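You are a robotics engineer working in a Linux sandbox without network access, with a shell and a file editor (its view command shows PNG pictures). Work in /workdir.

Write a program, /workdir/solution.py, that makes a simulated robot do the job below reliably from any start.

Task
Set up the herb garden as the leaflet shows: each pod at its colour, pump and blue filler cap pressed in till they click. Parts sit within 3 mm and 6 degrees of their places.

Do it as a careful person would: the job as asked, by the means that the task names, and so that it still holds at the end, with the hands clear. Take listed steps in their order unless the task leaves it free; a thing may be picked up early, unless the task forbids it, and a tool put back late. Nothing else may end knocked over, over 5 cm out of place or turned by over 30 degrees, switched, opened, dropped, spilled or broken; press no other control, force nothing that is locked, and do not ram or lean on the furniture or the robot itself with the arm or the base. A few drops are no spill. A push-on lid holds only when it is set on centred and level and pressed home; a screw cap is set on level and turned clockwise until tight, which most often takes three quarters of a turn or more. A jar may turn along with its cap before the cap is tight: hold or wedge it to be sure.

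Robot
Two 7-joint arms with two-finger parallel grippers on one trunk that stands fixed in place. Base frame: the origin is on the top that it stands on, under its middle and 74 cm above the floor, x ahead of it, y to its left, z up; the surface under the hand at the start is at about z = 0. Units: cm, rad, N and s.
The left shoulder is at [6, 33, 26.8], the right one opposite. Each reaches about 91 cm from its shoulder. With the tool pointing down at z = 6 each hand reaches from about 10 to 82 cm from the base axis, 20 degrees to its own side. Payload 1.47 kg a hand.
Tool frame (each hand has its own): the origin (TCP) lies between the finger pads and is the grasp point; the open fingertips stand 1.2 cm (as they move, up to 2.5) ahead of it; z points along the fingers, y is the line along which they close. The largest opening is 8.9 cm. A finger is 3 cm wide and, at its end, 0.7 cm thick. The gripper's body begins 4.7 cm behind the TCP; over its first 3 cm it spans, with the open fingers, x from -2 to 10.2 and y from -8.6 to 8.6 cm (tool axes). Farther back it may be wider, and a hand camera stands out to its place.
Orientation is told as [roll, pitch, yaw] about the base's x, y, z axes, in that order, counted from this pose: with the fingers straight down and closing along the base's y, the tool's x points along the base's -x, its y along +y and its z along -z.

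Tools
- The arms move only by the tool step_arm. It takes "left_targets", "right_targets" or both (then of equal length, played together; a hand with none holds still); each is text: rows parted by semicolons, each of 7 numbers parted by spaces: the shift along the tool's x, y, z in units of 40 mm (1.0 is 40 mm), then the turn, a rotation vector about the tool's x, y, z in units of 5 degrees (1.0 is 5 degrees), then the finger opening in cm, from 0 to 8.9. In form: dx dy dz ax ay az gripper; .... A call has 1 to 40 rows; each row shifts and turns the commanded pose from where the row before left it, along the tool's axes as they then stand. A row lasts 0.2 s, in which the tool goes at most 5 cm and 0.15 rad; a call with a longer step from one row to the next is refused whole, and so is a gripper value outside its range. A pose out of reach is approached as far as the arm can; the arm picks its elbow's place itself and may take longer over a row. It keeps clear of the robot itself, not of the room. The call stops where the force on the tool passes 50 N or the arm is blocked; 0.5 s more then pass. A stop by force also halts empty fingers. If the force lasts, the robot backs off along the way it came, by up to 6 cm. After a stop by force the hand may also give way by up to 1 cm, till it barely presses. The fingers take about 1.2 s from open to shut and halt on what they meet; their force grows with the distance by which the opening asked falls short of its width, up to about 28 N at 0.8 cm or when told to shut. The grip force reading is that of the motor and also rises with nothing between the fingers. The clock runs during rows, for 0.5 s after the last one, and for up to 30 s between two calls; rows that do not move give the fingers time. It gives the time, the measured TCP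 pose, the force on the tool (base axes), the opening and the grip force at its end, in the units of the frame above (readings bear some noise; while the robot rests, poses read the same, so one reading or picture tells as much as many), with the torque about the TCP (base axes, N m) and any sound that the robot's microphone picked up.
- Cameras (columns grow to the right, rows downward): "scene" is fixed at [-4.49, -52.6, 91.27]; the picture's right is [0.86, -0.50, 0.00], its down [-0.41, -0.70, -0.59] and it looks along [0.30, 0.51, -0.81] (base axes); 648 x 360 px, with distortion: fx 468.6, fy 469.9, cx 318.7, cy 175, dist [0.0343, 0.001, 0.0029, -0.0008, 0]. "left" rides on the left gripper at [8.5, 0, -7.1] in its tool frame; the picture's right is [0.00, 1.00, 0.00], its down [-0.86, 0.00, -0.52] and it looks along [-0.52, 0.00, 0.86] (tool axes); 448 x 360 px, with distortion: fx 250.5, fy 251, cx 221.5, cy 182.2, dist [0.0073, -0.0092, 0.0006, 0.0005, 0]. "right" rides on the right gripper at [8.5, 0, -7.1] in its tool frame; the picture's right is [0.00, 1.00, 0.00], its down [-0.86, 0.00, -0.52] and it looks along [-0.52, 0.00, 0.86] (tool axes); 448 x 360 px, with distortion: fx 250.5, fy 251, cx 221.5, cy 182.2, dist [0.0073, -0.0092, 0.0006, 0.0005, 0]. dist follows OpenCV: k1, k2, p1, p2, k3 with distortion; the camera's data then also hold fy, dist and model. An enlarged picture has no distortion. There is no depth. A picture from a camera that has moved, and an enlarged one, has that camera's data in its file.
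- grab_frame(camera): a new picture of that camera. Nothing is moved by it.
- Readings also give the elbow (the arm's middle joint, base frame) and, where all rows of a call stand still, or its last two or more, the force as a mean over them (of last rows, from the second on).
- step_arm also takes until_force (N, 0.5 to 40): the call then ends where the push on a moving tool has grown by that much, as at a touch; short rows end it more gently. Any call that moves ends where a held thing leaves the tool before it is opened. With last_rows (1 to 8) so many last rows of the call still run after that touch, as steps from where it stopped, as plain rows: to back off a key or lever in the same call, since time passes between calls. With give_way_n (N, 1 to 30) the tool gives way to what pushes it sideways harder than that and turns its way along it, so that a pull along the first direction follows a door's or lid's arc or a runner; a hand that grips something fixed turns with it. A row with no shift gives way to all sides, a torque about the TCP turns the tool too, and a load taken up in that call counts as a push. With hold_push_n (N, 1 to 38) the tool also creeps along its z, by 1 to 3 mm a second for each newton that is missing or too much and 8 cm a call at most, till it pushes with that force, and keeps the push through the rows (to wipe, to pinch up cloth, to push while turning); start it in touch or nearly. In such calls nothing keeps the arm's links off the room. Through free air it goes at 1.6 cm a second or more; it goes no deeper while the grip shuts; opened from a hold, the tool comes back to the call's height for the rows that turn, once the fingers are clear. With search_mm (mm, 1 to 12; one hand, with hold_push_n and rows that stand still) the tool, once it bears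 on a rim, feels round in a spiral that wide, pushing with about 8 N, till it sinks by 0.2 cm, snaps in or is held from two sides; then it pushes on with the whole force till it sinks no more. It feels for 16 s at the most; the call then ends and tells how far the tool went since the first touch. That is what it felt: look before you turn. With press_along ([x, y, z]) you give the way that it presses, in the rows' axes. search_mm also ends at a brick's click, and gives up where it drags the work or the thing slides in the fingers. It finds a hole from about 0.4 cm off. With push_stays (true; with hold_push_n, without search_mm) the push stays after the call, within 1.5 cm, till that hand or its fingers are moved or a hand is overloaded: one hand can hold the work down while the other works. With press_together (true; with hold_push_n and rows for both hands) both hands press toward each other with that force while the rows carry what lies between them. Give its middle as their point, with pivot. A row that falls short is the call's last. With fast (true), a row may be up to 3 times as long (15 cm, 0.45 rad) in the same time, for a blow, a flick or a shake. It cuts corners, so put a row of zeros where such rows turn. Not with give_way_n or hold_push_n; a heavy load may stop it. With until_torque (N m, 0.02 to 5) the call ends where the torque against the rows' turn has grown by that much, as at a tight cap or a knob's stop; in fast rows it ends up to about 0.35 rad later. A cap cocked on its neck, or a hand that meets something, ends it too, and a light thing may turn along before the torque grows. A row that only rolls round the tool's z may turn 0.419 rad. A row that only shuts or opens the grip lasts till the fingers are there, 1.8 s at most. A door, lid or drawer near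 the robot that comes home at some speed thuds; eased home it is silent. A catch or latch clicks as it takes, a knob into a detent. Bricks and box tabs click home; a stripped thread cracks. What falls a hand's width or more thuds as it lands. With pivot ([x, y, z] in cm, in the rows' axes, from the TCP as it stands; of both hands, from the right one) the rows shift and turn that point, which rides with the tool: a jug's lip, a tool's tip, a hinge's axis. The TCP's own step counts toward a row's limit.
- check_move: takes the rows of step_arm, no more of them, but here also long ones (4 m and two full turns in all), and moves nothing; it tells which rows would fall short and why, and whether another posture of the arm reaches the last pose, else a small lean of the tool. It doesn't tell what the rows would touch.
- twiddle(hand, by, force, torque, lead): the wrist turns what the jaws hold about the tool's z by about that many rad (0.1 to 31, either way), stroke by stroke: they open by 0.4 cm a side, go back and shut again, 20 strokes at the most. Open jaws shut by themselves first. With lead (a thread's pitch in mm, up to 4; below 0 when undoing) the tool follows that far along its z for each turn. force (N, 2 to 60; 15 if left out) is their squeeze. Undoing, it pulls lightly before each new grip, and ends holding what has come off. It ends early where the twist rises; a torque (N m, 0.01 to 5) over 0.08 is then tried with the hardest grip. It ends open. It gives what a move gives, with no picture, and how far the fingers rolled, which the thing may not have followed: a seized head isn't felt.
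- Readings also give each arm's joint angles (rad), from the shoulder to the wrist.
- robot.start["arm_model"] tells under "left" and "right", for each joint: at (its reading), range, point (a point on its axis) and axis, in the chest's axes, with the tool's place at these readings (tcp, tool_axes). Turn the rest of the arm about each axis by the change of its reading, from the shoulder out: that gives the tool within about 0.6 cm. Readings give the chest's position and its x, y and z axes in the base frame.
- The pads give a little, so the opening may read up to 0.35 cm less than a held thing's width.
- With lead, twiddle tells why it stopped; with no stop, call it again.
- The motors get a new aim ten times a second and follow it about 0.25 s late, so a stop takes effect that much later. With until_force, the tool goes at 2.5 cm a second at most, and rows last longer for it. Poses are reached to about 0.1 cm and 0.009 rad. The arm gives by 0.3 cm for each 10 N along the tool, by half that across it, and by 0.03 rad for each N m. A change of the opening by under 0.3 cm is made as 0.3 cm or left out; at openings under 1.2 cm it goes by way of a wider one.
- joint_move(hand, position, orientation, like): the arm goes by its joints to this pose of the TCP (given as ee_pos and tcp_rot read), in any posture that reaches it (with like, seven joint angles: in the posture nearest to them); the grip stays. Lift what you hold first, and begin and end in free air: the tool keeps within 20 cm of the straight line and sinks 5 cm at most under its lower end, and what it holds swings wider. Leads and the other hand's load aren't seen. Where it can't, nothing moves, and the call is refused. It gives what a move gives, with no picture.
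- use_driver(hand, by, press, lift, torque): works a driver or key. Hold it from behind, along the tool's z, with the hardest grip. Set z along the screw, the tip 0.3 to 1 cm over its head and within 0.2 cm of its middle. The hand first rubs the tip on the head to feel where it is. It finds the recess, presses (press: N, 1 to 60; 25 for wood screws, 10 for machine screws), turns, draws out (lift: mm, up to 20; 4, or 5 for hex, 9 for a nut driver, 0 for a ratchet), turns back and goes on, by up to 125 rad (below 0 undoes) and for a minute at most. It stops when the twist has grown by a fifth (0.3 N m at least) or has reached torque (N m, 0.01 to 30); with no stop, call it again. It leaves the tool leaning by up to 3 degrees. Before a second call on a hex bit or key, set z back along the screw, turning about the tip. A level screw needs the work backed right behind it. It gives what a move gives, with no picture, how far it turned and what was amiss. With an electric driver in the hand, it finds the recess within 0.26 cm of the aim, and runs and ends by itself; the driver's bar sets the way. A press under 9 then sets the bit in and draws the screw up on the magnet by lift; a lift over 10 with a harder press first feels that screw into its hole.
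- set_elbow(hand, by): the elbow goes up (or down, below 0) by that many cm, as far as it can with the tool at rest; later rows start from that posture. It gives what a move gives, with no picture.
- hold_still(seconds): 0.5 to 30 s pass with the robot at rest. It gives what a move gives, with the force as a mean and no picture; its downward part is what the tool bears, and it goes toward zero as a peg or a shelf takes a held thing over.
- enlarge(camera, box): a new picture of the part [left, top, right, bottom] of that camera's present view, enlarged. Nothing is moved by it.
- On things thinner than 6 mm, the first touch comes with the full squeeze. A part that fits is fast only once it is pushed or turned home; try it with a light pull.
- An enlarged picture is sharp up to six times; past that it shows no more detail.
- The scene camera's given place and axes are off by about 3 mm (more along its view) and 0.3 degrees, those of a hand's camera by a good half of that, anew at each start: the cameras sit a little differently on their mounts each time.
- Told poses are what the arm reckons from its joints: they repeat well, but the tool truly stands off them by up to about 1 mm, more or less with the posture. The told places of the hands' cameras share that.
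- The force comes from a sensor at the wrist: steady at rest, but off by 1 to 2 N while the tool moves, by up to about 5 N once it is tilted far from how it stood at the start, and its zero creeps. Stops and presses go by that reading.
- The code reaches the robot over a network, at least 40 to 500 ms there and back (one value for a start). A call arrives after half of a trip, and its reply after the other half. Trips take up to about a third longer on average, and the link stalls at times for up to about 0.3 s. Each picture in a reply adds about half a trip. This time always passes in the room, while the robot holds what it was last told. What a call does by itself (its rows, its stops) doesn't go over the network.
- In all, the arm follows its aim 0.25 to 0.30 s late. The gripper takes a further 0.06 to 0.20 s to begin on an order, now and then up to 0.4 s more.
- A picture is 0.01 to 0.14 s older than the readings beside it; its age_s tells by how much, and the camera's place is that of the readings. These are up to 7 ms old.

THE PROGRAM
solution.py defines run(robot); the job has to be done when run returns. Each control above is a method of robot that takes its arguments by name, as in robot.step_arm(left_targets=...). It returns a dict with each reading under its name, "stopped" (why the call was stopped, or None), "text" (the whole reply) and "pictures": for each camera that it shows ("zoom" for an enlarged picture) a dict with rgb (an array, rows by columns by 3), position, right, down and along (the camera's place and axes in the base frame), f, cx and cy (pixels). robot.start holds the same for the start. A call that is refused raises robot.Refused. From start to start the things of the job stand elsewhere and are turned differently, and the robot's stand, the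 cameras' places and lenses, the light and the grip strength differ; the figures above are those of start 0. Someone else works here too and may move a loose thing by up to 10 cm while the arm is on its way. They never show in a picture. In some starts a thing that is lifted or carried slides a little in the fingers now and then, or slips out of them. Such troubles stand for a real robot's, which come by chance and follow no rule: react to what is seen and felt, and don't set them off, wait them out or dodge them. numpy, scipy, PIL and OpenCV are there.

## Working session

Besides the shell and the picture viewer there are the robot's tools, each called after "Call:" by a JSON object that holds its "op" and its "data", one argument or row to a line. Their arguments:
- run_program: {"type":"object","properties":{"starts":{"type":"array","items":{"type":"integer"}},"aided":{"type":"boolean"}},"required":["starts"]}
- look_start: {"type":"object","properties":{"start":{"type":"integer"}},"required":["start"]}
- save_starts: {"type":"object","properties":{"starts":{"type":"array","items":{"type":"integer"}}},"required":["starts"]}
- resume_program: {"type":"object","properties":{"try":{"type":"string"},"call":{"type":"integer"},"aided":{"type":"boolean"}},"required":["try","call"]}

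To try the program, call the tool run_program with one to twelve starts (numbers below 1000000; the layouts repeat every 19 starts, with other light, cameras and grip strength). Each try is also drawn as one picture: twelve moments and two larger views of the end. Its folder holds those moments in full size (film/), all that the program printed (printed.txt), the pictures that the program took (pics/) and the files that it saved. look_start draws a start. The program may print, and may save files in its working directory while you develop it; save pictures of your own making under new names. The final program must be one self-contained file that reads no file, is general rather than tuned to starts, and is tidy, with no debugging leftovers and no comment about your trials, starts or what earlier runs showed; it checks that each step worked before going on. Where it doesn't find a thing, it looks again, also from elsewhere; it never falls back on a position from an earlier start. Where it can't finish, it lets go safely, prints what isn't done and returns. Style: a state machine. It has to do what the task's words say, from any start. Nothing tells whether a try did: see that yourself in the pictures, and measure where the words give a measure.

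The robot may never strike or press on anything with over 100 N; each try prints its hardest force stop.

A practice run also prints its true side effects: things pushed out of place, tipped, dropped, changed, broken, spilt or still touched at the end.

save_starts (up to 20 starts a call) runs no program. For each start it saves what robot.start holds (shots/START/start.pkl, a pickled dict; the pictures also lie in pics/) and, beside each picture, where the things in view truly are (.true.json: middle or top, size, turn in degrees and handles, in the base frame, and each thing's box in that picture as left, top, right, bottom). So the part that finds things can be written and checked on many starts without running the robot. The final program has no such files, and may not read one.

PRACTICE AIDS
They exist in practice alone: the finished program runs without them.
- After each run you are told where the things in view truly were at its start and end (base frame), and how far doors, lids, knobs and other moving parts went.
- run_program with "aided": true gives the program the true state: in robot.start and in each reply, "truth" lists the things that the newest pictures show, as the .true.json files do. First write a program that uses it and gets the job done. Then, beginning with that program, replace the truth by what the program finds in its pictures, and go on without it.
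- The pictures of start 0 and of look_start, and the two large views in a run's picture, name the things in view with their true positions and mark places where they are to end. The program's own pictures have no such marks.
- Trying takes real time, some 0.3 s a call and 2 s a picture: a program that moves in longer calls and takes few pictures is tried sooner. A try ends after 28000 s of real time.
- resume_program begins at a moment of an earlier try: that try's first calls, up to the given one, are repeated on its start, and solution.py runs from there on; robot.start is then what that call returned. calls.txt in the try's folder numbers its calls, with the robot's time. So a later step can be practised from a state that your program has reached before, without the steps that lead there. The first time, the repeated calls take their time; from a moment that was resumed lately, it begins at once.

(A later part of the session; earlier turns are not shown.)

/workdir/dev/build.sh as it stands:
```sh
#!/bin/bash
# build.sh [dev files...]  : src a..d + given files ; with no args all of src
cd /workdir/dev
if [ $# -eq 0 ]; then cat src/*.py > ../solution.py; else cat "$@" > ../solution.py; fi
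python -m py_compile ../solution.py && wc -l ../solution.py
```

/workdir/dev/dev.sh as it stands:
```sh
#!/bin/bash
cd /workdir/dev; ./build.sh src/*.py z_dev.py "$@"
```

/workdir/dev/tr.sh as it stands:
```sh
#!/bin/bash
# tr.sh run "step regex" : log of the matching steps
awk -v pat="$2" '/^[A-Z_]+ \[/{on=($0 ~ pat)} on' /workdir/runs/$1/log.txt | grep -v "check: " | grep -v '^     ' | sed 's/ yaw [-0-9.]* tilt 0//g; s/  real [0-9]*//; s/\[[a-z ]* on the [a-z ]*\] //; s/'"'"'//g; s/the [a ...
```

```bash
cd /workdir/dev && cat src/f_plan.py
```

```text
# ---------------------------------------------------------------- finding a way for a hand

HOVER = 7.0
CRUISE = 13.0
SHOULDER = 26.8
MOST_LEAN = 1.2
FINGER_PLAYS = (1.6, 0.9, 0.55, 0.3)

Grip = collections.namedtuple("Grip", "pose width point cost")


class Slipped(Trouble):
    """The hand has lost what it held."""


def cheapest_first(options, quick_cost, slow_cost, count):
    """Costs with their options, in rising order; the slow part of a cost is only worked out where it matters."""
    heap = [(quick_cost(option), False, k, option) for k, option in enumerate(options)]
    heapq.heapify(heap)
    while count and heap and heap[0][0] < np.inf:
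        cost, whole, k, option = heapq.heappop(heap)
        if whole:
            count -= 1
            yield cost, option
        else:
            heapq.heappush(heap, (cost + slow_cost(option), True, k, option))


def crowding(obstacles, points):
    """A cost that grows as the points come near the obstacles and is infinite where they touch."""
    gaps = obstacles.distances(points, 1.5)
    return np.inf if (gaps < 0.08).any() else 0.12 * (1 / gaps - 1 / 1.5).sum()


def drawn_back(pose, distance=HOVER):
    return pose @ frame([0, 0, -distance])


def lifted(pose, skin, height):
    """The pose, raised as far as needed for all of the skin to be above the height."""
    return shifted(pose, UP * max(height - carry(pose, skin)[:, 2].min(), 0))


def above_table(pose, width):
    """Whether a hand at this pose points downward and is clear of the table."""
    return -pose[2, 2] > np.cos(MOST_LEAN) and (hand_skin(round(width, 1)) @ pose[2, :3]).min() + pose[2, 3] > 0


def grips_on(part):
    """The ways to hold a part as it lies, with the pads level and the fingers from above."""
    point, bite, widths = part.hold
    if part.turns:
        sides = [(k * np.pi / 2, widths[k % 2]) for k in range(4) if k % 2 < len(widths)]
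    else:
        level = np.arctan2(part.pose[2, 1], part.pose[2, 0])
        sides = [(level + k * np.pi / 12, widths[0]) for k in range(24)]
    for (yaw, width), pitch in itertools.product(sides, np.radians(np.arange(-135, 136, 15))):
        axes = tool_axes(yaw, pitch)
        _, closing, pointing = part.pose[2, :3] @ axes
        if abs(closing) < 0.45 and -pointing > np.cos(MOST_LEAN):
            for across, back in itertools.product((0, -0.35, 0.35, -0.7, 0.7) if pitch else (0,), (0, 0.5, 1) if pitch else (0,)):
                pose = frame(point, axes) @ frame([across, 0, bite * (1 - back) - finger_tip(width)])
                yield Grip(pose, width, point, 1.5 * pitch ** 2 + 0.5 * abs(across) + 0.5 * back + closing ** 2)


def rough_grips_on(part):
    """Holds across or along any part of its body, good enough to fetch a part out of a tight place."""
    ways = part.pose[:3, :3].T
    if not part.turns:
        ways = circle(1, 0, 12)[:6] @ ways if abs(ways[2, 2]) > 0.9 else np.array([ways[2], unit(np.cross(UP, ways[2]))])
    for closing, sign, lean in itertools.product(ways[np.abs(ways[:, 2]) < 0.45], (1, -1), np.radians(np.arange(-60, 61, 15))):
        level = unit(np.cross(UP, closing))
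        tool = np.array([sign * level, sign * closing, np.cross(level, closing)]).T @ turn([0, lean, 0])
        for across, bite in itertools.product(np.linspace(-2.4, 2.4, 9), (0.5, 0.15)):
            tips = inverse(part.pose) @ frame(part.centre(), tool) @ frame([across, 0, bite])
            skin = carry(inverse(tips), part.shape.skin)
            held = skin[(np.abs(skin[:, 0]) < 1.5) & (skin[:, 2] < 0)]
            if len(held) > 0.08 * len(skin) and (np.abs(held[:, 0]) < 1).any() and np.ptp(held[:, 1]) < 6:
                width, middle = np.ptp(held[:, 1]), (held.min(0) + held.max(0)) / 2
                yield Grip(tips @ frame([0, middle[1], -finger_tip(width)]), width, carry(tips, middle),
                           6 + lean ** 2 + 0.4 * abs(across) - bite)


class Hand(Arm):
    """An arm with its camera, which finds its way among the things on the table."""

    def __init__(self, robot, side, world):
        super().__init__(robot, side)
        self.world, self.eye = world, Eye(self)
        self.load = self.grip = None
        self.failed_at, self.clicked = [], False

    def send(self, rows, **options):
        reply = super().send(rows, **options)
        self.clicked |= any(sound in str(reply.get("heard")) for sound in ("snap", "click"))
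        if self.load:
            self.load.pose = self.pose @ inverse(self.grip.pose)
            if self.gap < self.grip.width - 0.6:
                raise Slipped(f"the {self.load.name} slipped out of the fingers")
        return reply

    def skin(self, part=None, grip=None):
        """Points on the hand and on the part that it holds, in the tool's frame."""
        held = [carry(inverse(grip.pose), part.shape.skin)] if part else []
        return np.vstack([hand_skin(6.0 if part else round(self.opening, 1)), *held])

    def strain(self, pose):
        """How awkward a pose is for the arm; those near one at which it has failed count as awkward."""
        lean, twist = np.arccos(np.clip(-pose[2, 2], -1, 1)), abs(self.twist(pose))
        wrist = carry(pose, [0, 0, -24])
        radius = np.linalg.norm((wrist - self.base)[:2])
        stretch = np.hypot(radius - 7.6, wrist[2] - SHOULDER)
        if lean > MOST_LEAN or radius < 14 or not 11 < stretch < 64:
            return np.inf
        excess = np.maximum([1.2 * (twist - 1.8), (15 - stretch) / 2.5, (stretch - 52) / 5, (20 - radius) / 3,
                             8 * (-1.2 - self.outward * self.bearing(wrist))], 0)
        repeats = sum(distance < 6 and angle < 0.7 for distance, angle in (apart(pose, old) for old in self.failed_at))
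        return lean ** 2 + excess @ excess + repeats

    def room(self, pose, width, obstacles):
        """The cost of standing at a pose with the fingers just clear of a part, and their best opening there."""
        costs = [crowding(obstacles, carry(pose, hand_skin(round(width + play, 1)))) for play in FINGER_PLAYS]
        opening = round(width + FINGER_PLAYS[np.argmin(costs)], 1)
        if min(costs) == np.inf or any(crowding(obstacles, carry(drawn_back(pose, distance), hand_skin(opening))) == np.inf
                                       for distance in (HOVER / 3, HOVER)):
            return np.inf, opening
        return min(costs), opening

    def make_room(self, pose, width):
        """Choose the opening that suits a pose; tell whether there is room for the fingers there."""
        cost, self.opening = self.room(pose, width, self.world.obstacles())
        return cost < np.inf

    def route(self, start, goal, skin, obstacles):
        """A way straight up, across at the lowest height that is clear, and straight down."""
        levels = (29,) if self.world.leaflet.pose is None else (CRUISE, 17, 22, 29) if self.load else (17, 22, 29)
        for height in levels:
            first = lifted(start, skin, height)
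            across = [lifted(pose, skin, height) for pose in self.swing(first, lifted(goal, skin, height))]
            if not any(len(obstacles.distances(carry(pose, skin) + leeway, 1.2)) for pose in across for leeway in circle(2.5, 0, 4)):
                break
        return [first, *across]

    def way_to(self, goal):
        return self.route(self.pose, goal, self.skin(self.load, self.grip), self.world.obstacles(self.load))

    def travel(self, goal):
        first, *across = self.way_to(goal)
        self.go([first, first, *across, across[-1], across[-1], goal], 3.5)

    def park(self):
        self.unwind()
        position = np.array([24, 52 * self.outward, HIGH])
        goal = frame(position, tool_axes(self.bearing(position) + np.pi - 1.5 * self.outward))
        if apart(self.pose, goal)[0] > 3:
            self.travel(goal)

    def look_at(self, point, distance, yaw=None, slant=0.0, but=None):
        """Bring the camera over a point, with a clear sight of it: at about this distance, yaw and slant."""
        obstacles, others, mount = self.world.obstacles(self.load), self.world.around(but, self.load), self.eye.mount
        self.unwind()
        if not self.load:
            self.opening = OPEN
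        views = []
        for farther, heading, pitch in itertools.product((0, 6, 12), np.arange(16) * np.pi / 8, (0.54, 0.27, 0, -0.3)):
            pose = frame(point, tool_axes(heading + (yaw or 0), pitch)) @ frame(-carry(mount, [0, 0, distance + farther]))
            turning = 0.15 * apart(pose, self.pose)[1] if yaw is None else 4 * abs(wrap(heading))
            views.append(Target(pose, farther / 10 + turning + (3 if yaw is None else 12) * abs(0.54 - slant - pitch)))

        def hindrance(view):
            hidden = others.hides(point + circle(1.5, 1, 8), carry(view.pose, mount[:3, 3]), 0)
            return np.inf if len(obstacles.distances(carry(view.pose, self.skin(self.load, self.grip)), 2)) else 3 * hidden.mean()

        for _, view in cheapest_first(views, lambda view: view.cost + self.strain(view.pose), hindrance, 12):
            if self.reaches([*self.way_to(view.pose), view.pose]):
                return self.travel(view.pose)
        raise Trouble(f"the {self.side} hand cannot bring its camera there")

    def rests_for(self, part, tilt):
        """Free places for the part, dearer the harder it is to take it from there and turn it toward upright."""
        obstacles, targets = self.world.around(part), []
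        pitch = {UPRIGHT: 0, LYING: 0.8, INVERTED: 2.6}[tilt]
        regrips = [frame(part.middle if tilt == INVERTED else part.hold[0], tool_axes(k * np.pi / 2, sign * pitch)) @ frame([0, 0, -3])
                   for k in range(4) for sign in (1, -1)]
        for pose, cost in self.world.free_rests(part, tilt, self.base):
            level = [pose @ regrip for regrip in regrips if abs((pose @ regrip)[2, 1]) < 0.2]
            for effort, _ in cheapest_first(level, self.strain, lambda tool: crowding(obstacles, carry(tool, hand_skin(6.0))), 1):
                targets += [Target(shifted(pose, UP * drop), cost + effort + 10 * drop) for drop in (0, 0.7)[:1 + (tilt == LYING)]]
        return targets

    def good_targets(self, part, grip, targets, count):
        """The targets at which the part can be let go from this grip, with their costs, the best first."""
        obstacles = self.world.obstacles(part)

        def room(target):
            around = Shape().fill(obstacles).fill(part.shape, target.pose)
            return self.room(target.pose @ grip.pose, grip.width, around)[0]

        def ease(target):
            release = target.pose @ grip.pose
            return target.cost + self.strain(release) if above_table(release, grip.width) else np.inf

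        return cheapest_first(targets, ease, room, count)

    def way_to_release(self, start, part, grip, target):
        release = target.pose @ grip.pose
        return [*self.route(start, release, self.skin(part, grip), self.world.obstacles(part)), release,
                drawn_back(release), lifted(drawn_back(release), hand_skin(6.0), CRUISE)]

    def good_grips(self, part, grips, targets):
        """The grips for which there is room both where the part is and at a target, with those targets, the best first."""
        obstacles, choices = self.world.obstacles(), []
        attitudes = {tuple(pose[2].round(2)): pose for pose, _ in targets}.values()
        grips = [grip for grip in grips if any(above_table(pose @ grip.pose, grip.width) for pose in attitudes)]
        for cost, grip in cheapest_first(grips, lambda grip: grip.cost + self.strain(part.pose @ grip.pose),
                                         lambda grip: self.room(part.pose @ grip.pose, grip.width, obstacles)[0], 80):
            if all(apart(grip.pose, other.pose)[1] > 0.1 for _, other, _ in choices):
                choices += [(cost + more, grip, target) for more, target in self.good_targets(part, grip, targets, 2)]
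            if len(choices) >= 16:
                break
        return [choice[1:] for choice in sorted(choices, key=lambda choice: choice[0])]

    def reachable_grip(self, part, choices):
        for grip, target in choices:
            pose = part.pose @ grip.pose
            if self.reaches([*self.way_to(drawn_back(pose)), drawn_back(pose), pose, *self.way_to_release(pose, part, grip, target)]):
                return grip
        return None

    def plan_target(self, targets):
        """The best target that the arm reaches with what it holds, or None."""
        targets = [Target(pose, cost + 0.2 * apart(pose, self.load.pose)[1]) for pose, cost in targets]
        return next((target for _, target in self.good_targets(self.load, self.grip, targets, 12)
                     if self.reaches(self.way_to_release(self.pose, self.load, self.grip, target))), None)

    def take(self, part, grip):
        """Close the fingers on the part; they bring it to their middle."""
        self.opening = 0.0
        self.send(self.rest(2))
        if abs(self.gap - grip.width) > 0.45:
            raise Trouble(f"the fingers missed the {part.name}")
        held = inverse(self.pose) @ part.pose
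        held[1, 3] -= carry(held, grip.point)[1]
        self.load, self.grip = part, grip._replace(pose=inverse(held))

    def measure_grip(self, view):
        """See how the part sits in the fingers, in which it may have slid or swung; tell whether it could be seen."""
        part, closing = self.load, self.pose[:3, 1]
        held = self.pose @ inverse(self.grip.pose)
        self.world.block([view], part)
        pivot, level = carry(held, self.grip.point), unit(np.cross(UP, closing))
        axes = np.array([level, closing, np.cross(level, closing)]).T
        stiff, loose, fits = (0.003,) * 3, (0.03, 0.04 if part.turns else 0.1, 0.03), []
        for slide, swing, play in [(0, 0, stiff), *itertools.product((0, 0.4, 0.8, -0.4), (0, -0.5, 0.5), [loose])]:
            guess = frame(pivot + slide * axes[:, 2], turn(closing * swing / part.radius)) @ frame(-pivot) @ held
            pose = refine(part.shape, guess, [view], (0.07, 0.04, 0.2, *play), axes)
            _, bearing, _, hits = edge_offsets(part.shape, pose, view, 0.05)
            telling = np.maximum(1 - (bearing @ closing) ** 2, 0.1)
            moved, swung = apart(pose @ frame(self.grip.point), held @ frame(self.grip.point))
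            likelihood = (0.88 if slide or swing else 1) - 0.1 * moved - 0.1 * swung * part.radius
            fits.append((likelihood * (hits @ telling) / (telling.sum() + 2), pose))
        score, pose = best(fits)
        if score > LIKELY:
            part.pose, self.grip = pose, self.grip._replace(pose=inverse(pose) @ self.pose)
        return score > LIKELY

    def push(self, *forces, **options):
        """Press down with one force after the other till something clicks, then ease off."""
        down = (-self.pose[2, :3]).tolist()
        for force in forces:
            if not self.clicked:
                self.send(self.rest(8), hold_push_n=force, press_along=down, **options)
        self.send(self.rest(8), hold_push_n=2, press_along=down)

    def let_go(self):
        """Open the fingers no wider than there is room for, and draw them back."""
        _, opening = self.room(self.pose, self.grip.width, self.world.obstacles())
        self.load = None
        self.set_opening(max(opening, self.gap + 0.4))
        self.go([self.pose, drawn_back(self.pose)], 1.5)
```

```bash
cd /workdir/dev && cat src/e_things.py
```

```text
# ---------------------------------------------------------------- the things and where they are

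SURE = 0.3
LIKELY = 0.17
UPRIGHT, LYING, INVERTED = 0.0, np.pi / 2, np.pi

Target = collections.namedtuple("Target", "pose cost")


class Thing:
    """Something on the table: how it looks, how it may rest, and where it was last seen."""

    def __init__(self, name, shape, cues, rests=(), falls=(), turns=1, perch=0.0, hold=None):
        """cues: colours, with the sizes of their spots. rests, falls: the tilts (degrees about x and y) at which
        it may be found as laid out and after a fall. turns: in how many ways it looks alike, 0 if it is round.
        perch: about how high it is propped up. hold: the middle of the pads' contact, how far the fingertips
        reach past that, and its widths along y and x."""
        self.name, self.shape, self.cues, self.turns, self.perch, self.hold = name, shape, cues, turns, perch, hold
        self.rests, self.falls = ([Rotation.from_euler("xy", angles, degrees=True).as_matrix() for angles in group]
                                  for group in ([(0, 0), *rests], falls))
        self.middle = (shape.skin.min(0) + shape.skin.max(0)) / 2
        self.radius = np.linalg.norm(shape.skin - self.middle, axis=1).max()
        self.pose, self.lost_at, self.failures = None, [], 0
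        self.placed = self.upset = False

    def lose(self):
        self.lost_at.append(self.centre())
        self.pose, self.upset = None, True

    def centre(self):
        return carry(self.pose, self.middle)

    def box(self):
        return carry(self.pose, corners(self.shape.skin))

    def attitudes(self):
        """The ways it may be turned at rest: a list of them for each tilt."""
        count = int(2 * np.pi * self.radius / max(1.2 * self.shape.step, 0.8))
        for rest in self.rests + self.falls * self.upset:
            alike = 1 if abs(rest[2, 2]) < 0.999 else self.turns or count
            yield [turn(UP * yaw) @ rest for yaw in np.arange(0, count / alike) * 2 * np.pi / count]

    def resting(self, axes, view, pixel, floor):
        """The pose in which it rests on the floor with its upper part at the pixel."""
        levels = (self.shape.skin - self.middle) @ axes[2]
        z = floor + self.perch - levels.min()
        middle = view.point_at(pixel, z + 0.6 * levels.max())
        return frame([*middle[:2], z] - axes @ self.middle, axes)

    def turned(self, pose, axes):
        """The pose, turned about the thing's middle."""
        middle = carry(pose, self.middle)
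        return frame(middle, axes) @ shifted(pose, -middle)

    def usualness(self, pose):
        """1 for an upright pose; less for a tilted one, and least if the thing cannot rest so."""
        oddness = min(abs(tilt_of(pose) - tilt_of(rest)) for rest in self.rests + self.falls)
        return np.interp(oddness, (0.3, 0.6), (1, 0.7)) * np.interp(tilt_of(pose), (0.1, 0.3, 2, 3), (1, 0.93, 0.93, 0.8))

    def alternatives(self, pose):
        """The pose, and the other attitudes in its place that may be mistaken for it."""
        if self.turns:
            return [pose, pose @ upright((0, 0, 0), np.pi / 2)][:self.turns]
        return [pose, *(self.turned(pose, axes @ pose[:3, :3].T) for axes in itertools.chain(*self.attitudes()))]

    def doubt(self, level=False):
        """How far a fit may take it from a rough pose."""
        lean = 0.001 if level or not self.perch else 0.2 / max(self.radius - 3, 1)
        return 0.5, 0.5, 0.5 if self.perch else 0.002, lean, lean, 0.15

    def merit(self, pose, views):
        """How well the views bear out the thing at this pose, from 0 to 1."""
        edges, colours = rate(self.shape, pose, views)
        alike = np.concatenate([colour_around(self.shape, pose, view, next(iter(self.cues))) for view in views])
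        ribs = 1.4 * ribs_agree(self.shape, pose, views) if self.shape.ribs else 1
        return edges * ribs * (0.3 + 0.7 * colours) * (1 - 0.6 * alike.sum() / max(len(alike), 1))

    def fit(self, poses, views):
        """The best of the fits from the poses, with its merit."""
        spreads = (0.6, 0.3, 0.15, 0.07) if self.radius > 10 else (0.3, 0.15, 0.07)
        fits = [refine(self.shape, pose, views, self.doubt(), spreads=spreads) for pose in poses]
        return best((self.merit(pose, views) * self.usualness(pose), pose) for pose in fits)

    def settle(self, pose, views, propped):
        """Take the closest fit near the pose; what leans a little stands upright unless something props it up."""
        _, pose = self.fit(self.alternatives(pose), views)
        pose = refine(self.shape, pose, views, self.doubt(), spreads=(0.1, 0.06, 0.04))
        if tilt_of(pose) < (0.3 if propped else 1.1) / self.radius:
            pose = self.turned(pose, turn_between(pose[:3, 2], UP))
            pose = refine(self.shape, pose, views, self.doubt(level=True), spreads=(0.1, 0.06, 0.04))
        self.pose = pose

    def candidates(self, view, pixels, floor):
        """Poses in which it may be resting at the pixels, the likeliest first."""
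        found = []
        for pixel, attitudes in itertools.product(pixels, self.attitudes()):
            poses = [self.resting(axes, view, pixel, floor) for axes in attitudes]
            poses = match(self.shape, poses, view, 0.9 * self.radius, 2)
            if self.radius > 6:
                swings = [turn(UP * shift / self.radius) for shift in np.arange(-1.5, 1.6, 0.5)]
                poses = [match(self.shape, [self.turned(pose, swing) for swing in swings], view, 3, 1)[0]
                         for pose in [*poses, poses[0] @ upright((0, 0, 0), np.pi)]]
            found.append(self.fit(poses, [view]))
        return [pose for _, pose in sorted(found, key=lambda pair: -pair[0])]


def best(pairs):
    return max(pairs, key=lambda pair: pair[0], default=(0, None))


def on_table(points):
    return (points[..., 0] > 2) & (points[..., 0] < 75) & (np.abs(points[..., 1]) < 68)


def spots(view, colour, size, z):
    """Pixels where the colour stands out over about size cm in free places at height z, the clearest first."""
    small = view.reduced(size / 8 * view.focal / (view.eye[2] - z))
    like = small.colour(colour).copy()
    rows, columns = np.nonzero(like > 0.05)
    points = small.point_at(np.c_[columns, rows], z)
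    like[rows, columns] *= on_table(points) & view.shows(points)
    like = cv2.GaussianBlur(like, (0, 0), 2.5) - 0.9 * cv2.GaussianBlur(like, (0, 0), 7)
    rows, columns = np.nonzero((like >= cv2.dilate(like, np.ones((7, 7)))) & (like > 0.05))
    order = np.argsort(-like[rows, columns])[:4 if size > 6 else 5]
    return view.project(small.point_at(np.c_[columns, rows][order], z))[0]


def leaflet_poses(views):
    """The leaflet faces the robot from behind the work: white above its lower edge, table before and beside it."""
    sheet = carry(LEAFLET_LEAN, grid(np.linspace(-20, 20, 11), (0.5, 8.8), 0))
    around = np.vstack([grid(-1, np.linspace(-20, 20, 11), 0), carry(LEAFLET_LEAN, grid((-22, 22), (1, 4, 7, 10), 0))])
    places, found = grid(np.arange(36, 72, 0.7), np.arange(-36, 36, 1.0), 0), []
    for yaw in np.arange(-0.5, 0.5, 0.04):
        score = 0
        for view in views:
            for points, sign in ((sheet, 1), (around, -1)):
                pixels, _ = view.project(places[:, None] + points @ turn(UP * yaw).T)
                score = score + sign * sample(view.colour("white"), pixels).mean(1)
        found.append((score.max(), upright(places[score.argmax()], yaw)))
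    return [pose for _, pose in sorted(found, key=lambda pair: -pair[0])[:5]]


class World:
    """Everything on the table, as far as it has been seen."""

    def __init__(self, bases):
        self.stand = stand_shape(bases)
        self.table = Shape(50).box((-50, 150), span(150), (-10, 0))
        self.leaflet = Thing("leaflet", leaflet_shape(), {"white": 0})
        self.tank = Thing("tank", tank_shape(), {"white": 14})
        self.pod_board = Thing("pod board", pod_board_shape(), {"board": 0})
        self.lamp_board = Thing("lamp board", lamp_board_shape(), {"board": 0})
        self.deck = Thing("deck", deck_shape(), {"grey": 12}, perch=1.0, hold=((0, HANDLE_Y, 1.7), 0.8, (1.2,)))
        self.hood = Thing("hood", hood_shape(), {"white": 9}, perch=1.2, hold=((0, 0, 2.3), 0.45, (2.2,)))
        self.post = Thing("post", post_shape(), {"grey": 4}, [], [(90, 0), (0, 90)], 2, 0.6, ((0, 0, 9.8), 1.2, (1.8, 2.8)))
        self.pump = Thing("pump", pump_shape(), {"grey": 4.5, "blue": 1.2}, [(90, 0), (76, 0), (104, 0), (90, 14), (90, -14)],
                          [(0, 90)], 2, 0.6, ((0, 0, 2.6), 0.6, (2.8, 4.0)))
        self.cap = Thing("cap", cap_shape(), {"blue": 2.8}, [(45, 0), (90, 0)], [(180, 0)], 0, 0.5, ((0, 0, 1.35), 0.45, (2.8,)))
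        self.pods = [Thing(colour + " pod", pod_shape(colour), {colour: 4}, [], [(72, 0), (180, 0)], 0, 0.7,
                           ((0, 0, 3.3), 0.3, (4.0,))) for colour in HOLES]
        self.cones = [Thing("cone", cone_shape(), {"peat": 2.6}, [], [(85, 0), (180, 0)], 0, 0.7, ((0, 0, 3.8), 0.5, (2.3,)))
                      for _ in HOLES]
        self.domes = [Thing("dome", dome_shape(), {"glass": 4}, [(17, 0)], [(90, 0), (180, 0)], 0, 0.6, ((0, 0, 1.3), 0.6, (3.95,)))
                      for _ in HOLES]
        self.things = [self.tank, self.leaflet, self.deck, self.hood, self.lamp_board, *self.pods, self.pod_board,
                       self.cap, self.pump, self.post, *self.cones, *self.domes]
        self.tank.placed = True
        self.overviews = []

    def around(self, *but):
        """All known solids but those of the given things."""
        shape = Shape().fill(self.stand)
        for thing in self.things:
            if thing.pose is not None and thing not in but:
                shape.fill(thing.shape, thing.pose)
        return shape

    def obstacles(self, *but):
        return self.around(*but).fill(self.table)

    def block(self, views, *but):
        others = self.around(*but)
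        for view in views:
            view.blockers = Shape().fill(others).fill(view.hand)

    def hints(self, thing, views):
        """Where a thing is to be expected from those that it holds or is held by."""
        if thing is self.leaflet:
            _, pose = thing.fit(leaflet_poses(views), views)
            return [pose @ frame([0, slide, 0]) for slide in range(-20, 21)]
        if thing is self.post and self.lamp_board.pose is not None:
            return [self.lamp_board.pose @ frame(POST_HOLDER)]
        if thing is self.lamp_board:
            return [upright(carry(part.pose, offset) * [1, 1, 0], split(part.pose[:3, :3])[0])
                    for part, offset in ((self.hood, HOOD_TO_BOARD), (self.deck, DECK_TO_BOARD)) if part.pose is not None]
        if thing is self.pod_board:
            pairs = [(x, pod.centre()) for x, pod in zip(POD_HOLDERS, self.pods) if pod.pose is not None]
            return [upright(a * [1, 1, 0], np.arctan2(*(b - a)[1::-1])) @ frame([-x, -POD_ROW, 0])
                    for (x, a), (_, b) in itertools.combinations(pairs, 2)]
        return []

    def plausible(self, thing, pose, views):
        """How far to trust a find: it has to be well in view, to rest on something and to take no other's room."""
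        shown = min(1.0, max(share_shown(thing.shape, pose, view) for view in views) / 0.6) ** 2
        if thing.pose is None and sum(np.linalg.norm((carry(pose, thing.middle) - place)[:2]) < 2 for place in thing.lost_at) > 1:
            shown *= 0.5
        if thing.hold is None or thing.placed:
            return shown if thing is not self.leaflet else 1.0
        skin = carry(pose, thing.shape.skin)
        support = 1.0 if -1.0 < skin[:, 2].min() < 2.0 else 0.8 if len(self.around(thing).distances(skin, 0.8)) else 0.4
        core = thing.middle + np.outer(np.linspace(-0.4, 0.4, 25), UP * np.ptp(thing.shape.skin[:, 2]))
        others = self.around(thing, self.pod_board, self.lamp_board, *self.pods * (thing in self.cones + self.domes))
        crowded = len(others.distances(carry(pose, core), -0.1))
        return shown * (0.4 if crowded else support)

    def search(self, thing, views, floors=(0.0,), hints=(), ignore=()):
        """The likeliest pose of the thing in the views, with its merit."""
        self.block(views, thing, *ignore)
        hints = [*hints, *self.hints(thing, views)]
        hints += [match(thing.shape, [pose], view, 1.5, 1)[0] for pose in hints[:1] for view in views]
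        found = [thing.fit(hints, views)] if hints else []
        for view, floor in itertools.product(views, floors):
            self.block([view], thing, self.pod_board, *ignore)
            pixels = [pixel for colour, size in thing.cues.items() if size
                      for pixel in spots(view, colour, size, floor + thing.perch + 1.5)]
            self.block([view], thing, *ignore)
            found += [thing.fit([pose], views) for pose in thing.candidates(view, pixels, floor)[:3]]

        def trust(pose):
            expected = any(np.linalg.norm(carry(pose - hint, thing.middle)[:2]) < 1.5 for hint in hints)
            return self.plausible(thing, pose, views) * (3 if not any(thing.cues.values()) else 1.3 if expected else 1)

        return best((score * trust(pose), pose) for score, pose in found)

    def floors(self, thing):
        return (0.0, TANK_TOP) if thing.upset and self.deck.placed else (0.0,)

    def missing(self):
        return [thing for thing in self.things if thing.pose is None]

    def find_missing(self, views, least):
        for thing in self.missing():
            score, pose = self.search(thing, views, self.floors(thing))
            if score > least:
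                thing.pose = pose

    def take_stock(self, views):
        """Forget the loose things that the wide views show to be gone, and find those that are missing."""
        self.overviews = self.overviews[-2:] + views if len(views) > 1 else self.overviews + views
        for thing in self.things:
            if thing.pose is not None and thing.hold and not thing.placed:
                self.block(views, thing)
                clear = [view for view in views if share_shown(thing.shape, thing.pose, view) > 0.8]
                if clear and thing.fit([thing.pose], clear)[0] < LIKELY:
                    thing.lose()
        self.find_missing(views, SURE)

    def free_rests(self, thing, tilt, base):
        """Poses in which the thing can rest at this tilt on the bare table within easy reach of an arm's base."""
        places, around = grid(np.arange(14, 56, 2.0), np.arange(-44, 57, 2.0), 0), self.around(thing)
        room = heights(around.planes, places + 0.3 * UP).max(0).min(0)
        bare, open_ground = (np.max([sample(view.colour("table"), view.project(places[:, None] + circle(radius, 0, 12))[0])
                                     for view in self.overviews], 0).mean(1) for radius in (3, 9))
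        costs = ((np.linalg.norm(places - base, axis=1) - 36) / 16) ** 2 + np.abs(places[:, 1]) / 50 + 4 / np.maximum(room, 0.1)
        costs = np.where((room > 4) & (bare > 0.6), costs + 2 * (1 - open_ground), np.inf)
        targets, rests = [], [turn(axis * tilt) for axis in circle(1, 0, 4 if tilt == LYING else 1)]
        for _ in range(8):
            place, cost = places[costs.argmin()], costs.min()
            costs[np.linalg.norm(places - place, axis=1) < 7] = np.inf
            for rest, yaw in itertools.product(rests, np.arange(12) * np.pi / 6):
                axes = levelled(self.tank.pose)[:3, :3] @ turn(UP * yaw) @ rest
                pose = frame(place - axes @ thing.middle * [1, 1, 0] - UP * (thing.shape.skin @ axes[2]).min(), axes)
                if cost < np.inf and not len(around.distances(carry(pose, thing.shape.skin), 1.0)):
                    targets.append(Target(pose, cost + 0.2 * abs(wrap(yaw)) * (thing.turns == 1)))
        return targets

    def props_up(self, thing, pose):
        """Whether something beside the thing's middle stands higher than the ground under it."""
        *middle, top = carry(pose, thing.middle)
        planes = self.around(thing).planes
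        under, beside = ([heights(planes, circle(radius, z, 24, middle)).max(0).min(0) < 0 for z in np.arange(0.4, top, 0.7)]
                         for radius in (0.3, 0.85 * thing.radius))
        return any(outer.any() and not inner.all() for inner, outer in zip(under, beside))

    def settle(self, thing, pose, views):
        self.block(views, thing)
        thing.settle(pose, views, thing.radius > 10 or self.props_up(thing, pose))

    def find(self, thing, views):
        """Find the thing anywhere in close views; tell whether it is there."""
        score, pose = self.search(thing, views, self.floors(thing), [thing.pose])
        if score > SURE:
            self.settle(thing, pose, views)
        return score > SURE

    def confirm(self, thing, views):
        """Fit the thing to all the views if the newest shows it where it was taken to be; tell whether it does."""
        self.block(views, thing)
        _, pose = thing.fit([thing.pose, *match(thing.shape, [thing.pose], views[-1], 1.0, 1)], views[-1:])
        self.settle(thing, thing.fit([thing.pose, pose], views)[1], views)
        merits = [thing.merit(thing.pose, [view]) for view in views]
        return merits[-1] > max(0.8 * SURE, 0.4 * merits[0])

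    def find_seated(self, thing, seat, view):
        """How the thing stands at its seat, or None if the view does not show it there."""
        self.block([view], thing)
        pose = refine(thing.shape, seat, [view], (0.2, 0.2, 0.05, 0.02, 0.02, 0.05))
        rival, _ = thing.fit(thing.alternatives(shifted(seat, 0.5 * UP)), [view])
        return pose if thing.merit(pose, [view]) > max(LIKELY, 0.75 * rival) else None

    def garden(self):
        """The tank with what has been put on it, and the one of these things by which it is best seen."""
        return [thing for thing in self.things if thing.placed], self.deck if self.deck.placed else self.tank

    def move_garden(self, anchor, pose):
        motion = upright([*pose[:2, 3], anchor.pose[2, 3]], split(pose[:3, :3])[0]) @ inverse(levelled(anchor.pose))
        for thing in self.garden()[0]:
            thing.pose = motion @ thing.pose

    def follow_garden(self, view, anchor):
        """Correct the garden's place by the edges of one of its things; tell whether the view bears it out."""
        self.block([view], anchor)
        starts = [anchor.pose, *(match(anchor.shape, [anchor.pose], view, reach, 1)[0] for reach in (1.5, 10))]
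        fits = [refine(anchor.shape, pose, [view], (0.3, 0.3, 0.002, 0.001, 0.001, 0.02)) for pose in starts]
        score, pose = best((rate(anchor.shape, pose, [view])[0] * weight, pose) for pose, weight in zip(fits, (0.75, 0.68, 0.6)))
        if score > SURE:
            self.move_garden(anchor, pose)
        return score > SURE

    def adjust_garden(self, view, anchor):
        """Correct the garden's place a little, by as much of one of its things as a narrow view shows."""
        self.block([view], anchor)
        fits = [refine(anchor.shape, shifted(anchor.pose, shift), [view], (0.15, 0.15, 0.002, 0.001, 0.001, 0.004),
                       spreads=(0.15, 0.1, 0.06, 0.04, 0.03)) for shift in (0, *circle(0.3, 0, 4))]
        score, pose = best((rate(anchor.shape, pose, [view])[0] * (1 - 0.3 * apart(pose, anchor.pose)[0]), pose) for pose in fits)
        if score > SURE:
            self.move_garden(anchor, pose)

    def find_garden(self, view):
        """Find the garden anywhere in the view; tell whether it is there."""
        things, anchor = self.garden()
        score, pose = self.search(anchor, [view], [anchor.pose[2, 3] - anchor.perch - 0.7 * (anchor is self.deck)],
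                                  [anchor.pose], things)
        if score > LIKELY:
            self.move_garden(anchor, pose)
        return score > LIKELY and self.follow_garden(view, anchor)
```

```bash
cd /workdir/dev && ./dev.sh && ls /workdir/runs | tail -20; free -m
```

```text
1967 ../solution.py
016_start1
017_start2
017_start23
017_start26
017_start28
018_start2
018_start23
018_start26
018_start30
019_start30
020_start43
020_start44
020_start46
020_start48
020_start49
020_start50
021_start43
021_start44
021_start49
021_start50
               total        used        free      shared  buff/cache   available
Mem:            3984         353        3558          13         301        3631
Swap:              0           0           0
```

Call:
{"op": "run_program", "data": {
  "starts": [49,44,43,46],
  "aided": true
}}

```text
start 49: the program ran to its end; ended at 974 s after 515 calls; force stops 0; side effects: none; picture: runs/022_start49/film.png
truly, at the start (base frame, cm): herb garden tank middle [30.0, -8.5, 3.6], turned -176.0 degrees; garden deck middle [48.9, 33.4, 2.5], turned 30.0 degrees; green basil pod middle [40.9, -21.9, 3.1], turned -89.0 degrees; seeded peat cone middle [33.4, -22.0, 3.1], turned -89.0 degrees; sprouting dome middle [27.3, -20.8, 2.3], turned 57.0 degrees; purple thyme pod middle [41.0, -27.5, 3.1], turned -89.0 degrees; seeded peat cone middle [33.5, -27.6, 3.1], turned -89.0 degrees; sprouting dome middle [26.0, -27.7, 2.3], turned -89.0 degrees; yellow chives pod middle [41.1, -33.1, 3.1], turned -89.0 degrees; seeded peat cone middle [28.3, -33.7, 3.1], turned -45.0 degrees; sprouting dome middle [41.8, -47.0, 2.0], turned -17.0 degrees; red chilli pod middle [41.2, -38.7, 3.1], turned -89.0 degrees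; seeded peat cone middle [33.7, -38.8, 3.1], turned -89.0 degrees; sprouting dome middle [21.8, -47.2, 1.9], turned -174.0 degrees; lamp post middle [31.9, 17.6, 8.0], turned -91.0 degrees; grow lamp hood middle [27.4, 25.6, 3.0], turned -91.0 degrees
truly, at the end (base frame, cm): herb garden tank middle [29.3, -9.1, 3.6], turned -179.0 degrees; garden deck middle [29.3, -7.9, 8.2], turned -179.0 degrees; green basil pod middle [38.0, -6.2, 7.0], turned -88.0 degrees; seeded peat cone middle [20.6, -6.5, 7.6], turned -62.0 degrees; sprouting dome middle [20.5, -6.4, 10.0], turned 84.0 degrees; purple thyme pod middle [32.2, -6.3, 7.0], turned 46.0 degrees; seeded peat cone middle [26.5, -6.3, 7.6], turned -63.0 degrees; sprouting dome middle [26.6, -6.4, 10.0], turned -73.0 degrees; yellow chives pod middle [26.5, -6.4, 7.0], turned -45.0 degrees; sprouting dome middle [38.1, -6.2, 10.0], turned 33.0 degrees; red chilli pod middle [20.6, -6.4, 7.0], turned -59.0 degrees; seeded peat cone middle [38.1, -6.2, 7.6], turned -91.0 degrees; sprouting dome middle [32.2, -6.3, 10.0], turned -3.0 degrees; lamp post middle [29.4, -13.9, 12.0], turned 1.0 degrees; grow lamp hood middle [29.3, -9.3, 18.0], turned -179.0 degrees; blue filler cap middle [20.7, -10.8, 8.1], turned -30.0 degrees
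The herb garden is set up.

start 44: the program ran to its end; ended at 856 s after 517 calls; force stops 0; side effects: none; picture: runs/022_start44/film.png
truly, at the start (base frame, cm): herb garden tank middle [39.7, -7.3, 3.6], turned -176.0 degrees; garden deck middle [43.5, 27.8, 2.8], turned -88.0 degrees; green basil pod middle [43.4, -21.3, 3.1], turned -87.0 degrees; seeded peat cone middle [38.5, -22.4, 3.1], turned -177.0 degrees; sprouting dome middle [22.9, -21.3, 1.9], turned 158.0 degrees; purple thyme pod middle [43.7, -26.9, 3.1], turned -87.0 degrees; seeded peat cone middle [38.6, -27.1, 3.1], turned 56.0 degrees; sprouting dome middle [28.7, -27.6, 2.3], turned -87.0 degrees; yellow chives pod middle [44.0, -32.4, 3.1], turned -87.0 degrees; seeded peat cone middle [36.5, -32.8, 3.1], turned -87.0 degrees; sprouting dome middle [32.8, -19.9, 2.3], turned -103.0 degrees; red chilli pod middle [44.3, -38.0, 3.1], turned -87.0 degrees; seeded peat cone middle [36.8, -38.4, 3.1], turned -87.0 degrees; sprouting dome middle [44.3, -45.1, 2.3], turned -156.0 degrees; lamp post middle [33.3, 19.4, 8.0], turned -88.0 degrees; grow lamp hood middle [28.4, 27.3, 3.0], turned -88.0 degrees
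truly, at the end (base frame, cm): herb garden tank middle [39.6, -7.5, 3.6], turned -175.0 degrees; garden deck middle [39.5, -6.3, 8.2], turned -175.0 degrees; green basil pod middle [48.0, -3.9, 7.0], turned -82.0 degrees; seeded peat cone middle [30.9, -5.5, 7.6], turned -170.0 degrees; sprouting dome middle [42.3, -4.3, 10.0], turned 180.0 degrees; purple thyme pod middle [42.3, -4.4, 7.0], turned 11.0 degrees; seeded peat cone middle [36.5, -5.0, 7.6], turned 76.0 degrees; sprouting dome middle [36.6, -5.0, 10.0], turned -119.0 degrees; yellow chives pod middle [36.6, -5.0, 7.0], turned -49.0 degrees; seeded peat cone middle [42.2, -4.3, 7.6], turned -55.0 degrees; sprouting dome middle [30.9, -5.4, 10.0], turned -96.0 degrees; red chilli pod middle [30.8, -5.4, 7.0], turned -21.0 degrees; seeded peat cone middle [48.0, -3.9, 7.6], turned -67.0 degrees; sprouting dome middle [47.9, -3.9, 10.0], turned -107.0 degrees; lamp post middle [40.0, -12.3, 12.0], turned 5.0 degrees; grow lamp hood middle [39.7, -7.7, 18.0], turned -175.0 degrees
dome on the yellow pod: the fingers missed the dome
dome on the yellow pod: it is not where it was
The herb garden is set up.

start 43: the program ran to its end; ended at 811 s after 486 calls; force stops 0; side effects: none; picture: runs/022_start43/film.png
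truly, at the start (base frame, cm): herb garden tank middle [39.2, -3.3, 3.6], turned -97.0 degrees; garden deck middle [44.3, 26.1, 2.8], turned -93.0 degrees; green basil pod middle [39.4, -22.2, 3.1], turned -93.0 degrees; seeded peat cone middle [34.8, -21.3, 3.1], turned -175.0 degrees; sprouting dome middle [24.3, -16.7, 1.9], turned 162.0 degrees; purple thyme pod middle [39.0, -27.8, 3.1], turned -93.0 degrees; seeded peat cone middle [32.9, -29.9, 3.1], turned 156.0 degrees; sprouting dome middle [24.1, -26.9, 2.3], turned -93.0 degrees; yellow chives pod middle [38.7, -33.4, 3.1], turned -93.0 degrees; seeded peat cone middle [33.2, -34.3, 3.1], turned 177.0 degrees; sprouting dome middle [24.0, -37.2, 2.3], turned -171.0 degrees; red chilli pod middle [38.4, -38.9, 3.1], turned -93.0 degrees; seeded peat cone middle [30.9, -38.5, 3.1], turned -93.0 degrees; sprouting dome middle [42.3, -46.3, 1.9], turned 96.0 degrees; lamp post middle [33.3, 18.8, 8.0], turned -93.0 degrees; grow lamp hood middle [29.2, 27.0, 3.0], turned -93.0 degrees
truly, at the end (base frame, cm): herb garden tank middle [39.2, -3.3, 3.6], turned -97.0 degrees; garden deck middle [38.1, -3.1, 8.2], turned -97.0 degrees; green basil pod middle [37.6, 5.6, 7.0], turned -87.0 degrees; seeded peat cone middle [36.9, 0.0, 7.6], turned -173.0 degrees; purple thyme pod middle [36.8, 0.0, 7.0], turned -41.0 degrees; sprouting dome middle [35.5, -11.7, 10.0], turned -150.0 degrees; yellow chives pod middle [36.2, -5.7, 7.0], turned -116.0 degrees; sprouting dome middle [36.2, -5.7, 10.0], turned -88.0 degrees; red chilli pod middle [35.5, -11.7, 7.0], turned -99.0 degrees; seeded peat cone middle [37.5, 5.7, 7.6], turned -71.0 degrees; sprouting dome middle [37.6, 5.6, 10.0], turned 84.0 degrees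; lamp post middle [44.0, -3.9, 12.0], turned -97.0 degrees; grow lamp hood middle [39.4, -3.3, 18.0], turned -97.0 degrees; blue filler cap middle [39.7, -12.1, 8.1], turned -25.0 degrees; small red t-shirt middle [19.0, 70.1, 3.9], its own corners (two of the hem, then the upper outer ends) [[14.4, 69.8, 0.7], [18.4, 68.9, 0.5], [23.2, 62.6, 0.5], [17.6, 80.4, 0.5]], the middle of its top edge [24.4, 71.2, 1.1], 20% lying open; wash tray middle [19.4, 70.7, 1.6], turned -93.0 degrees
pump on the tank: the fingers missed the pump
The herb garden is set up.

start 46: the program ran to its end; ended at 1153 s after 636 calls; force stops 0; side effects: none; picture: runs/022_start46/film.png
truly, at the start (base frame, cm): herb garden tank middle [26.7, 0.6, 3.6], turned -151.0 degrees; garden deck middle [39.6, 30.5, 2.8], turned -87.0 degrees; green basil pod middle [40.3, -17.7, 3.1], turned -87.0 degrees; seeded peat cone middle [32.8, -18.2, 3.1], turned -87.0 degrees; sprouting dome middle [21.4, -16.8, 2.1], turned -102.0 degrees; purple thyme pod middle [40.6, -23.3, 3.1], turned -87.0 degrees; seeded peat cone middle [35.6, -22.3, 3.1], turned -28.0 degrees; sprouting dome middle [21.0, -26.4, 2.1], turned 7.0 degrees; yellow chives pod middle [41.0, -28.9, 3.1], turned -87.0 degrees; seeded peat cone middle [33.5, -29.3, 3.1], turned -87.0 degrees; sprouting dome middle [27.2, -32.5, 2.3], turned -148.0 degrees; red chilli pod middle [41.3, -34.5, 3.1], turned -87.0 degrees; seeded peat cone middle [33.8, -34.9, 3.1], turned -87.0 degrees; sprouting dome middle [22.2, -42.9, 1.9], turned -180.0 degrees; lamp post middle [29.6, 21.9, 8.0], turned -87.0 degrees; grow lamp hood middle [24.5, 29.7, 3.0], turned -87.0 degrees
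truly, at the end (base frame, cm): herb garden tank middle [26.7, 0.6, 3.6], turned -151.0 degrees; garden deck middle [26.2, 1.7, 8.2], turned -151.0 degrees; green basil pod middle [33.1, 7.3, 7.0], turned -86.0 degrees; seeded peat cone middle [28.0, 4.5, 7.6], turned -73.0 degrees; sprouting dome middle [33.1, 7.3, 10.0], turned -77.0 degrees; purple thyme pod middle [28.0, 4.6, 7.0], turned 34.0 degrees; seeded peat cone middle [33.2, 7.3, 7.6], turned -5.0 degrees; sprouting dome middle [17.8, -1.1, 10.0], turned -26.0 degrees; yellow chives pod middle [23.0, 1.8, 7.0], turned -34.0 degrees; seeded peat cone middle [17.9, -1.1, 7.6], turned -87.0 degrees; sprouting dome middle [28.0, 4.6, 10.0], turned -60.0 degrees; red chilli pod middle [17.8, -1.1, 7.0], turned -24.0 degrees; seeded peat cone middle [23.0, 1.7, 7.6], turned -60.0 degrees; sprouting dome middle [23.1, 1.8, 10.0], turned 146.0 degrees; lamp post middle [29.1, -3.6, 12.0], turned -151.0 degrees; grow lamp hood middle [26.9, 0.5, 18.0], turned -151.0 degrees
pump on the tank: the left hand did not get through (stopped in row 8 (left hand): the force on the tool changed by as much as was asked; the commanded pose now lies on the row's line, as far along as the tool got)
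pump on the tank: the left hand did not get through (stopped in row 7 (left hand): the force on the tool changed by as much as was asked; the commanded pose now lies on the row's line, as far along as the tool got)
pump on the tank: the pump slipped out of the fingers
cap on the deck: the cap slipped out of the fingers
hood on the post: it does not go in
The herb garden is set up.
```

```bash
cd /workdir/dev; for r in 022_start49 022_start44 022_start43 022_start46; do echo == $r; ./tr.sh $r "(INSERT|PRESS|CHECK) .hood"; done
```

```text
== 022_start49
INSERT left call 499
 let go: errors [ 0.01 -0.18 0.01] F [0. 0.4 2.3]
PRESS left call 503
 #510 t960 {until_force: 5.0} [ 29.51 -14.23 22.23] F[-0.1 -0.1 2.7] gap 1.24 STOP | touch {}
 #511 t962 {hold_push_n: 14} [ 29.47 -14.42 22.14] F[-0.8 -0.6 13.5] gap 1.24 | 
 #512 t964 {hold_push_n: 2} [ 29.49 -14.19 22.24] F[0. 0.1 2.7] gap 1.24 | 
 #513 t966 {} [ 29.44 -14.09 29.16] F[-0.4 -0.1 0. ] gap 1.24 | 
 nominal z 22.23
CHECK left call 513
 adjust v106 deck rate 0.72 [-0.19 -0.03 -0. ] [0. 0. 0.3] TRUE d[-0.01 -0.05 -0. ]
 seated v106 merit 0.6 TRUE d[ 0.18 -0.52 0.24] yaw -179.0 tilt 4
 seats? [ 0.47 -0.06 0.07]
== 022_start44
INSERT left call 501
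 let go: errors [ 0. -0.19 0. ] F [-1.6 1.2 2.7]
PRESS left call 506
 #512 t842 {until_force: 5.0} [ 40.12 -12.51 22.25] F[-0.3 0.4 1.6] gap 1.22 STOP | touch {}
 #513 t844 {hold_push_n: 14} [ 40.15 -12.79 22.13] F[-0.8 -0.6 13.8] gap 1.22 | 
 #514 t847 {hold_push_n: 2} [ 40.13 -12.55 22.26] F[-0.2 0.5 1.9] gap 1.22 | 
 #515 t849 {} [ 40.1 -12.47 29.11] F[-0.3 0.5 -0.6] gap 1.22 | 
 nominal z 22.24
CHECK left call 515
 adjust v106 deck rate 0.77 [-0.09 0.02 0. ] [ 0. 0. -0.] TRUE d[-0.02 -0.01 0. ]
 seated v106 merit 0.7 TRUE d[ 0.03 -0.52 0.26] yaw -175.0 tilt 4
 seats? [ 0.38 -0.1 0.06]
== 022_start43
INSERT left call 468
 let go: errors [ 0. -0.18 0. ] F [ 0.2 -0.3 2.5]
PRESS left call 474
 #481 t798 {until_force: 5.0} [44.22 -4.09 22.27] F[ 0.5 -0.1 2. ] gap 1.24 STOP | touch {}
 #482 t800 {hold_push_n: 14} [44.39 -4.16 22.16] F[ 1.8 1.1 13.4] gap 1.24 | 
 #483 t802 {hold_push_n: 2} [44.18 -4.1 22.26] F[ 0.7 -1.1 2.8] gap 1.24 | 
 #484 t804 {} [44.14 -4. 29.26] F[ 0.7 -0.4 0.2] gap 1.24 | 
 nominal z 22.24
CHECK left call 484
 adjust v100 deck rate 0.82 [-0.03 0.02 0. ] [0. 0. 0.2] TRUE d[-0.04 -0.09 0. ]
 seated v100 merit 0.55 TRUE d[ 0.49 -0.2 0.26] yaw -97.0 tilt 4
 seats? [ 0.48 -0.22 0.04]
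== 022_start46
INSERT left call 604
 #607 t1084 {until_force: 5.0} [29.3 -3.87 23.2 ] F[-0.4 0.1 0.8] gap 2.21 STOP | touch {}
 #608 t1101 {hold_push_n: 10, search_mm: 7.0} [29.59 -4.26 23.22] F[-0.9 1.3 6.6] gap 2.21 | {went: [0.31, -0.45, 0.02]}
 #609 t1104 {hold_push_n: 2} [29.51 -4.23 23.25] F[-0.2 -0.1 0.7] gap 2.21 | 
 !! TROUBLE Trouble it does not go in
INSERT left call 619
 let go: errors [ 0.01 -0.23 0.01] F [-1.4 -0.3 3. ]
PRESS left call 625
 #631 t1139 {until_force: 5.0} [29.12 -3.82 22.19] F[0. 0.2 1.5] gap 1.25 STOP | touch {}
 #632 t1141 {hold_push_n: 14} [29.28 -4.04 22.14] F[-0.9 -0.5 13.7] gap 1.28 | 
 #633 t1143 {hold_push_n: 2} [29.11 -3.78 22.23] F[-0.4 0.2 1.6] gap 1.25 | 
 #634 t1146 {} [29.19 -3.65 29.29] F[-0.2 -0.1 0.3] gap 1.25 | 
 nominal z 22.23
CHECK left call 634
 adjust v130 deck rate 0.78 [-0. -0.01 0. ] [0. 0. 0.2] TRUE d[0.06 0.07 0. ]
 seated v130 merit 0.81 TRUE d[ 0.19 -0.44 0.25] yaw -151.0 tilt 4
 seats? [ 0.4 -0.08 0.06]
```

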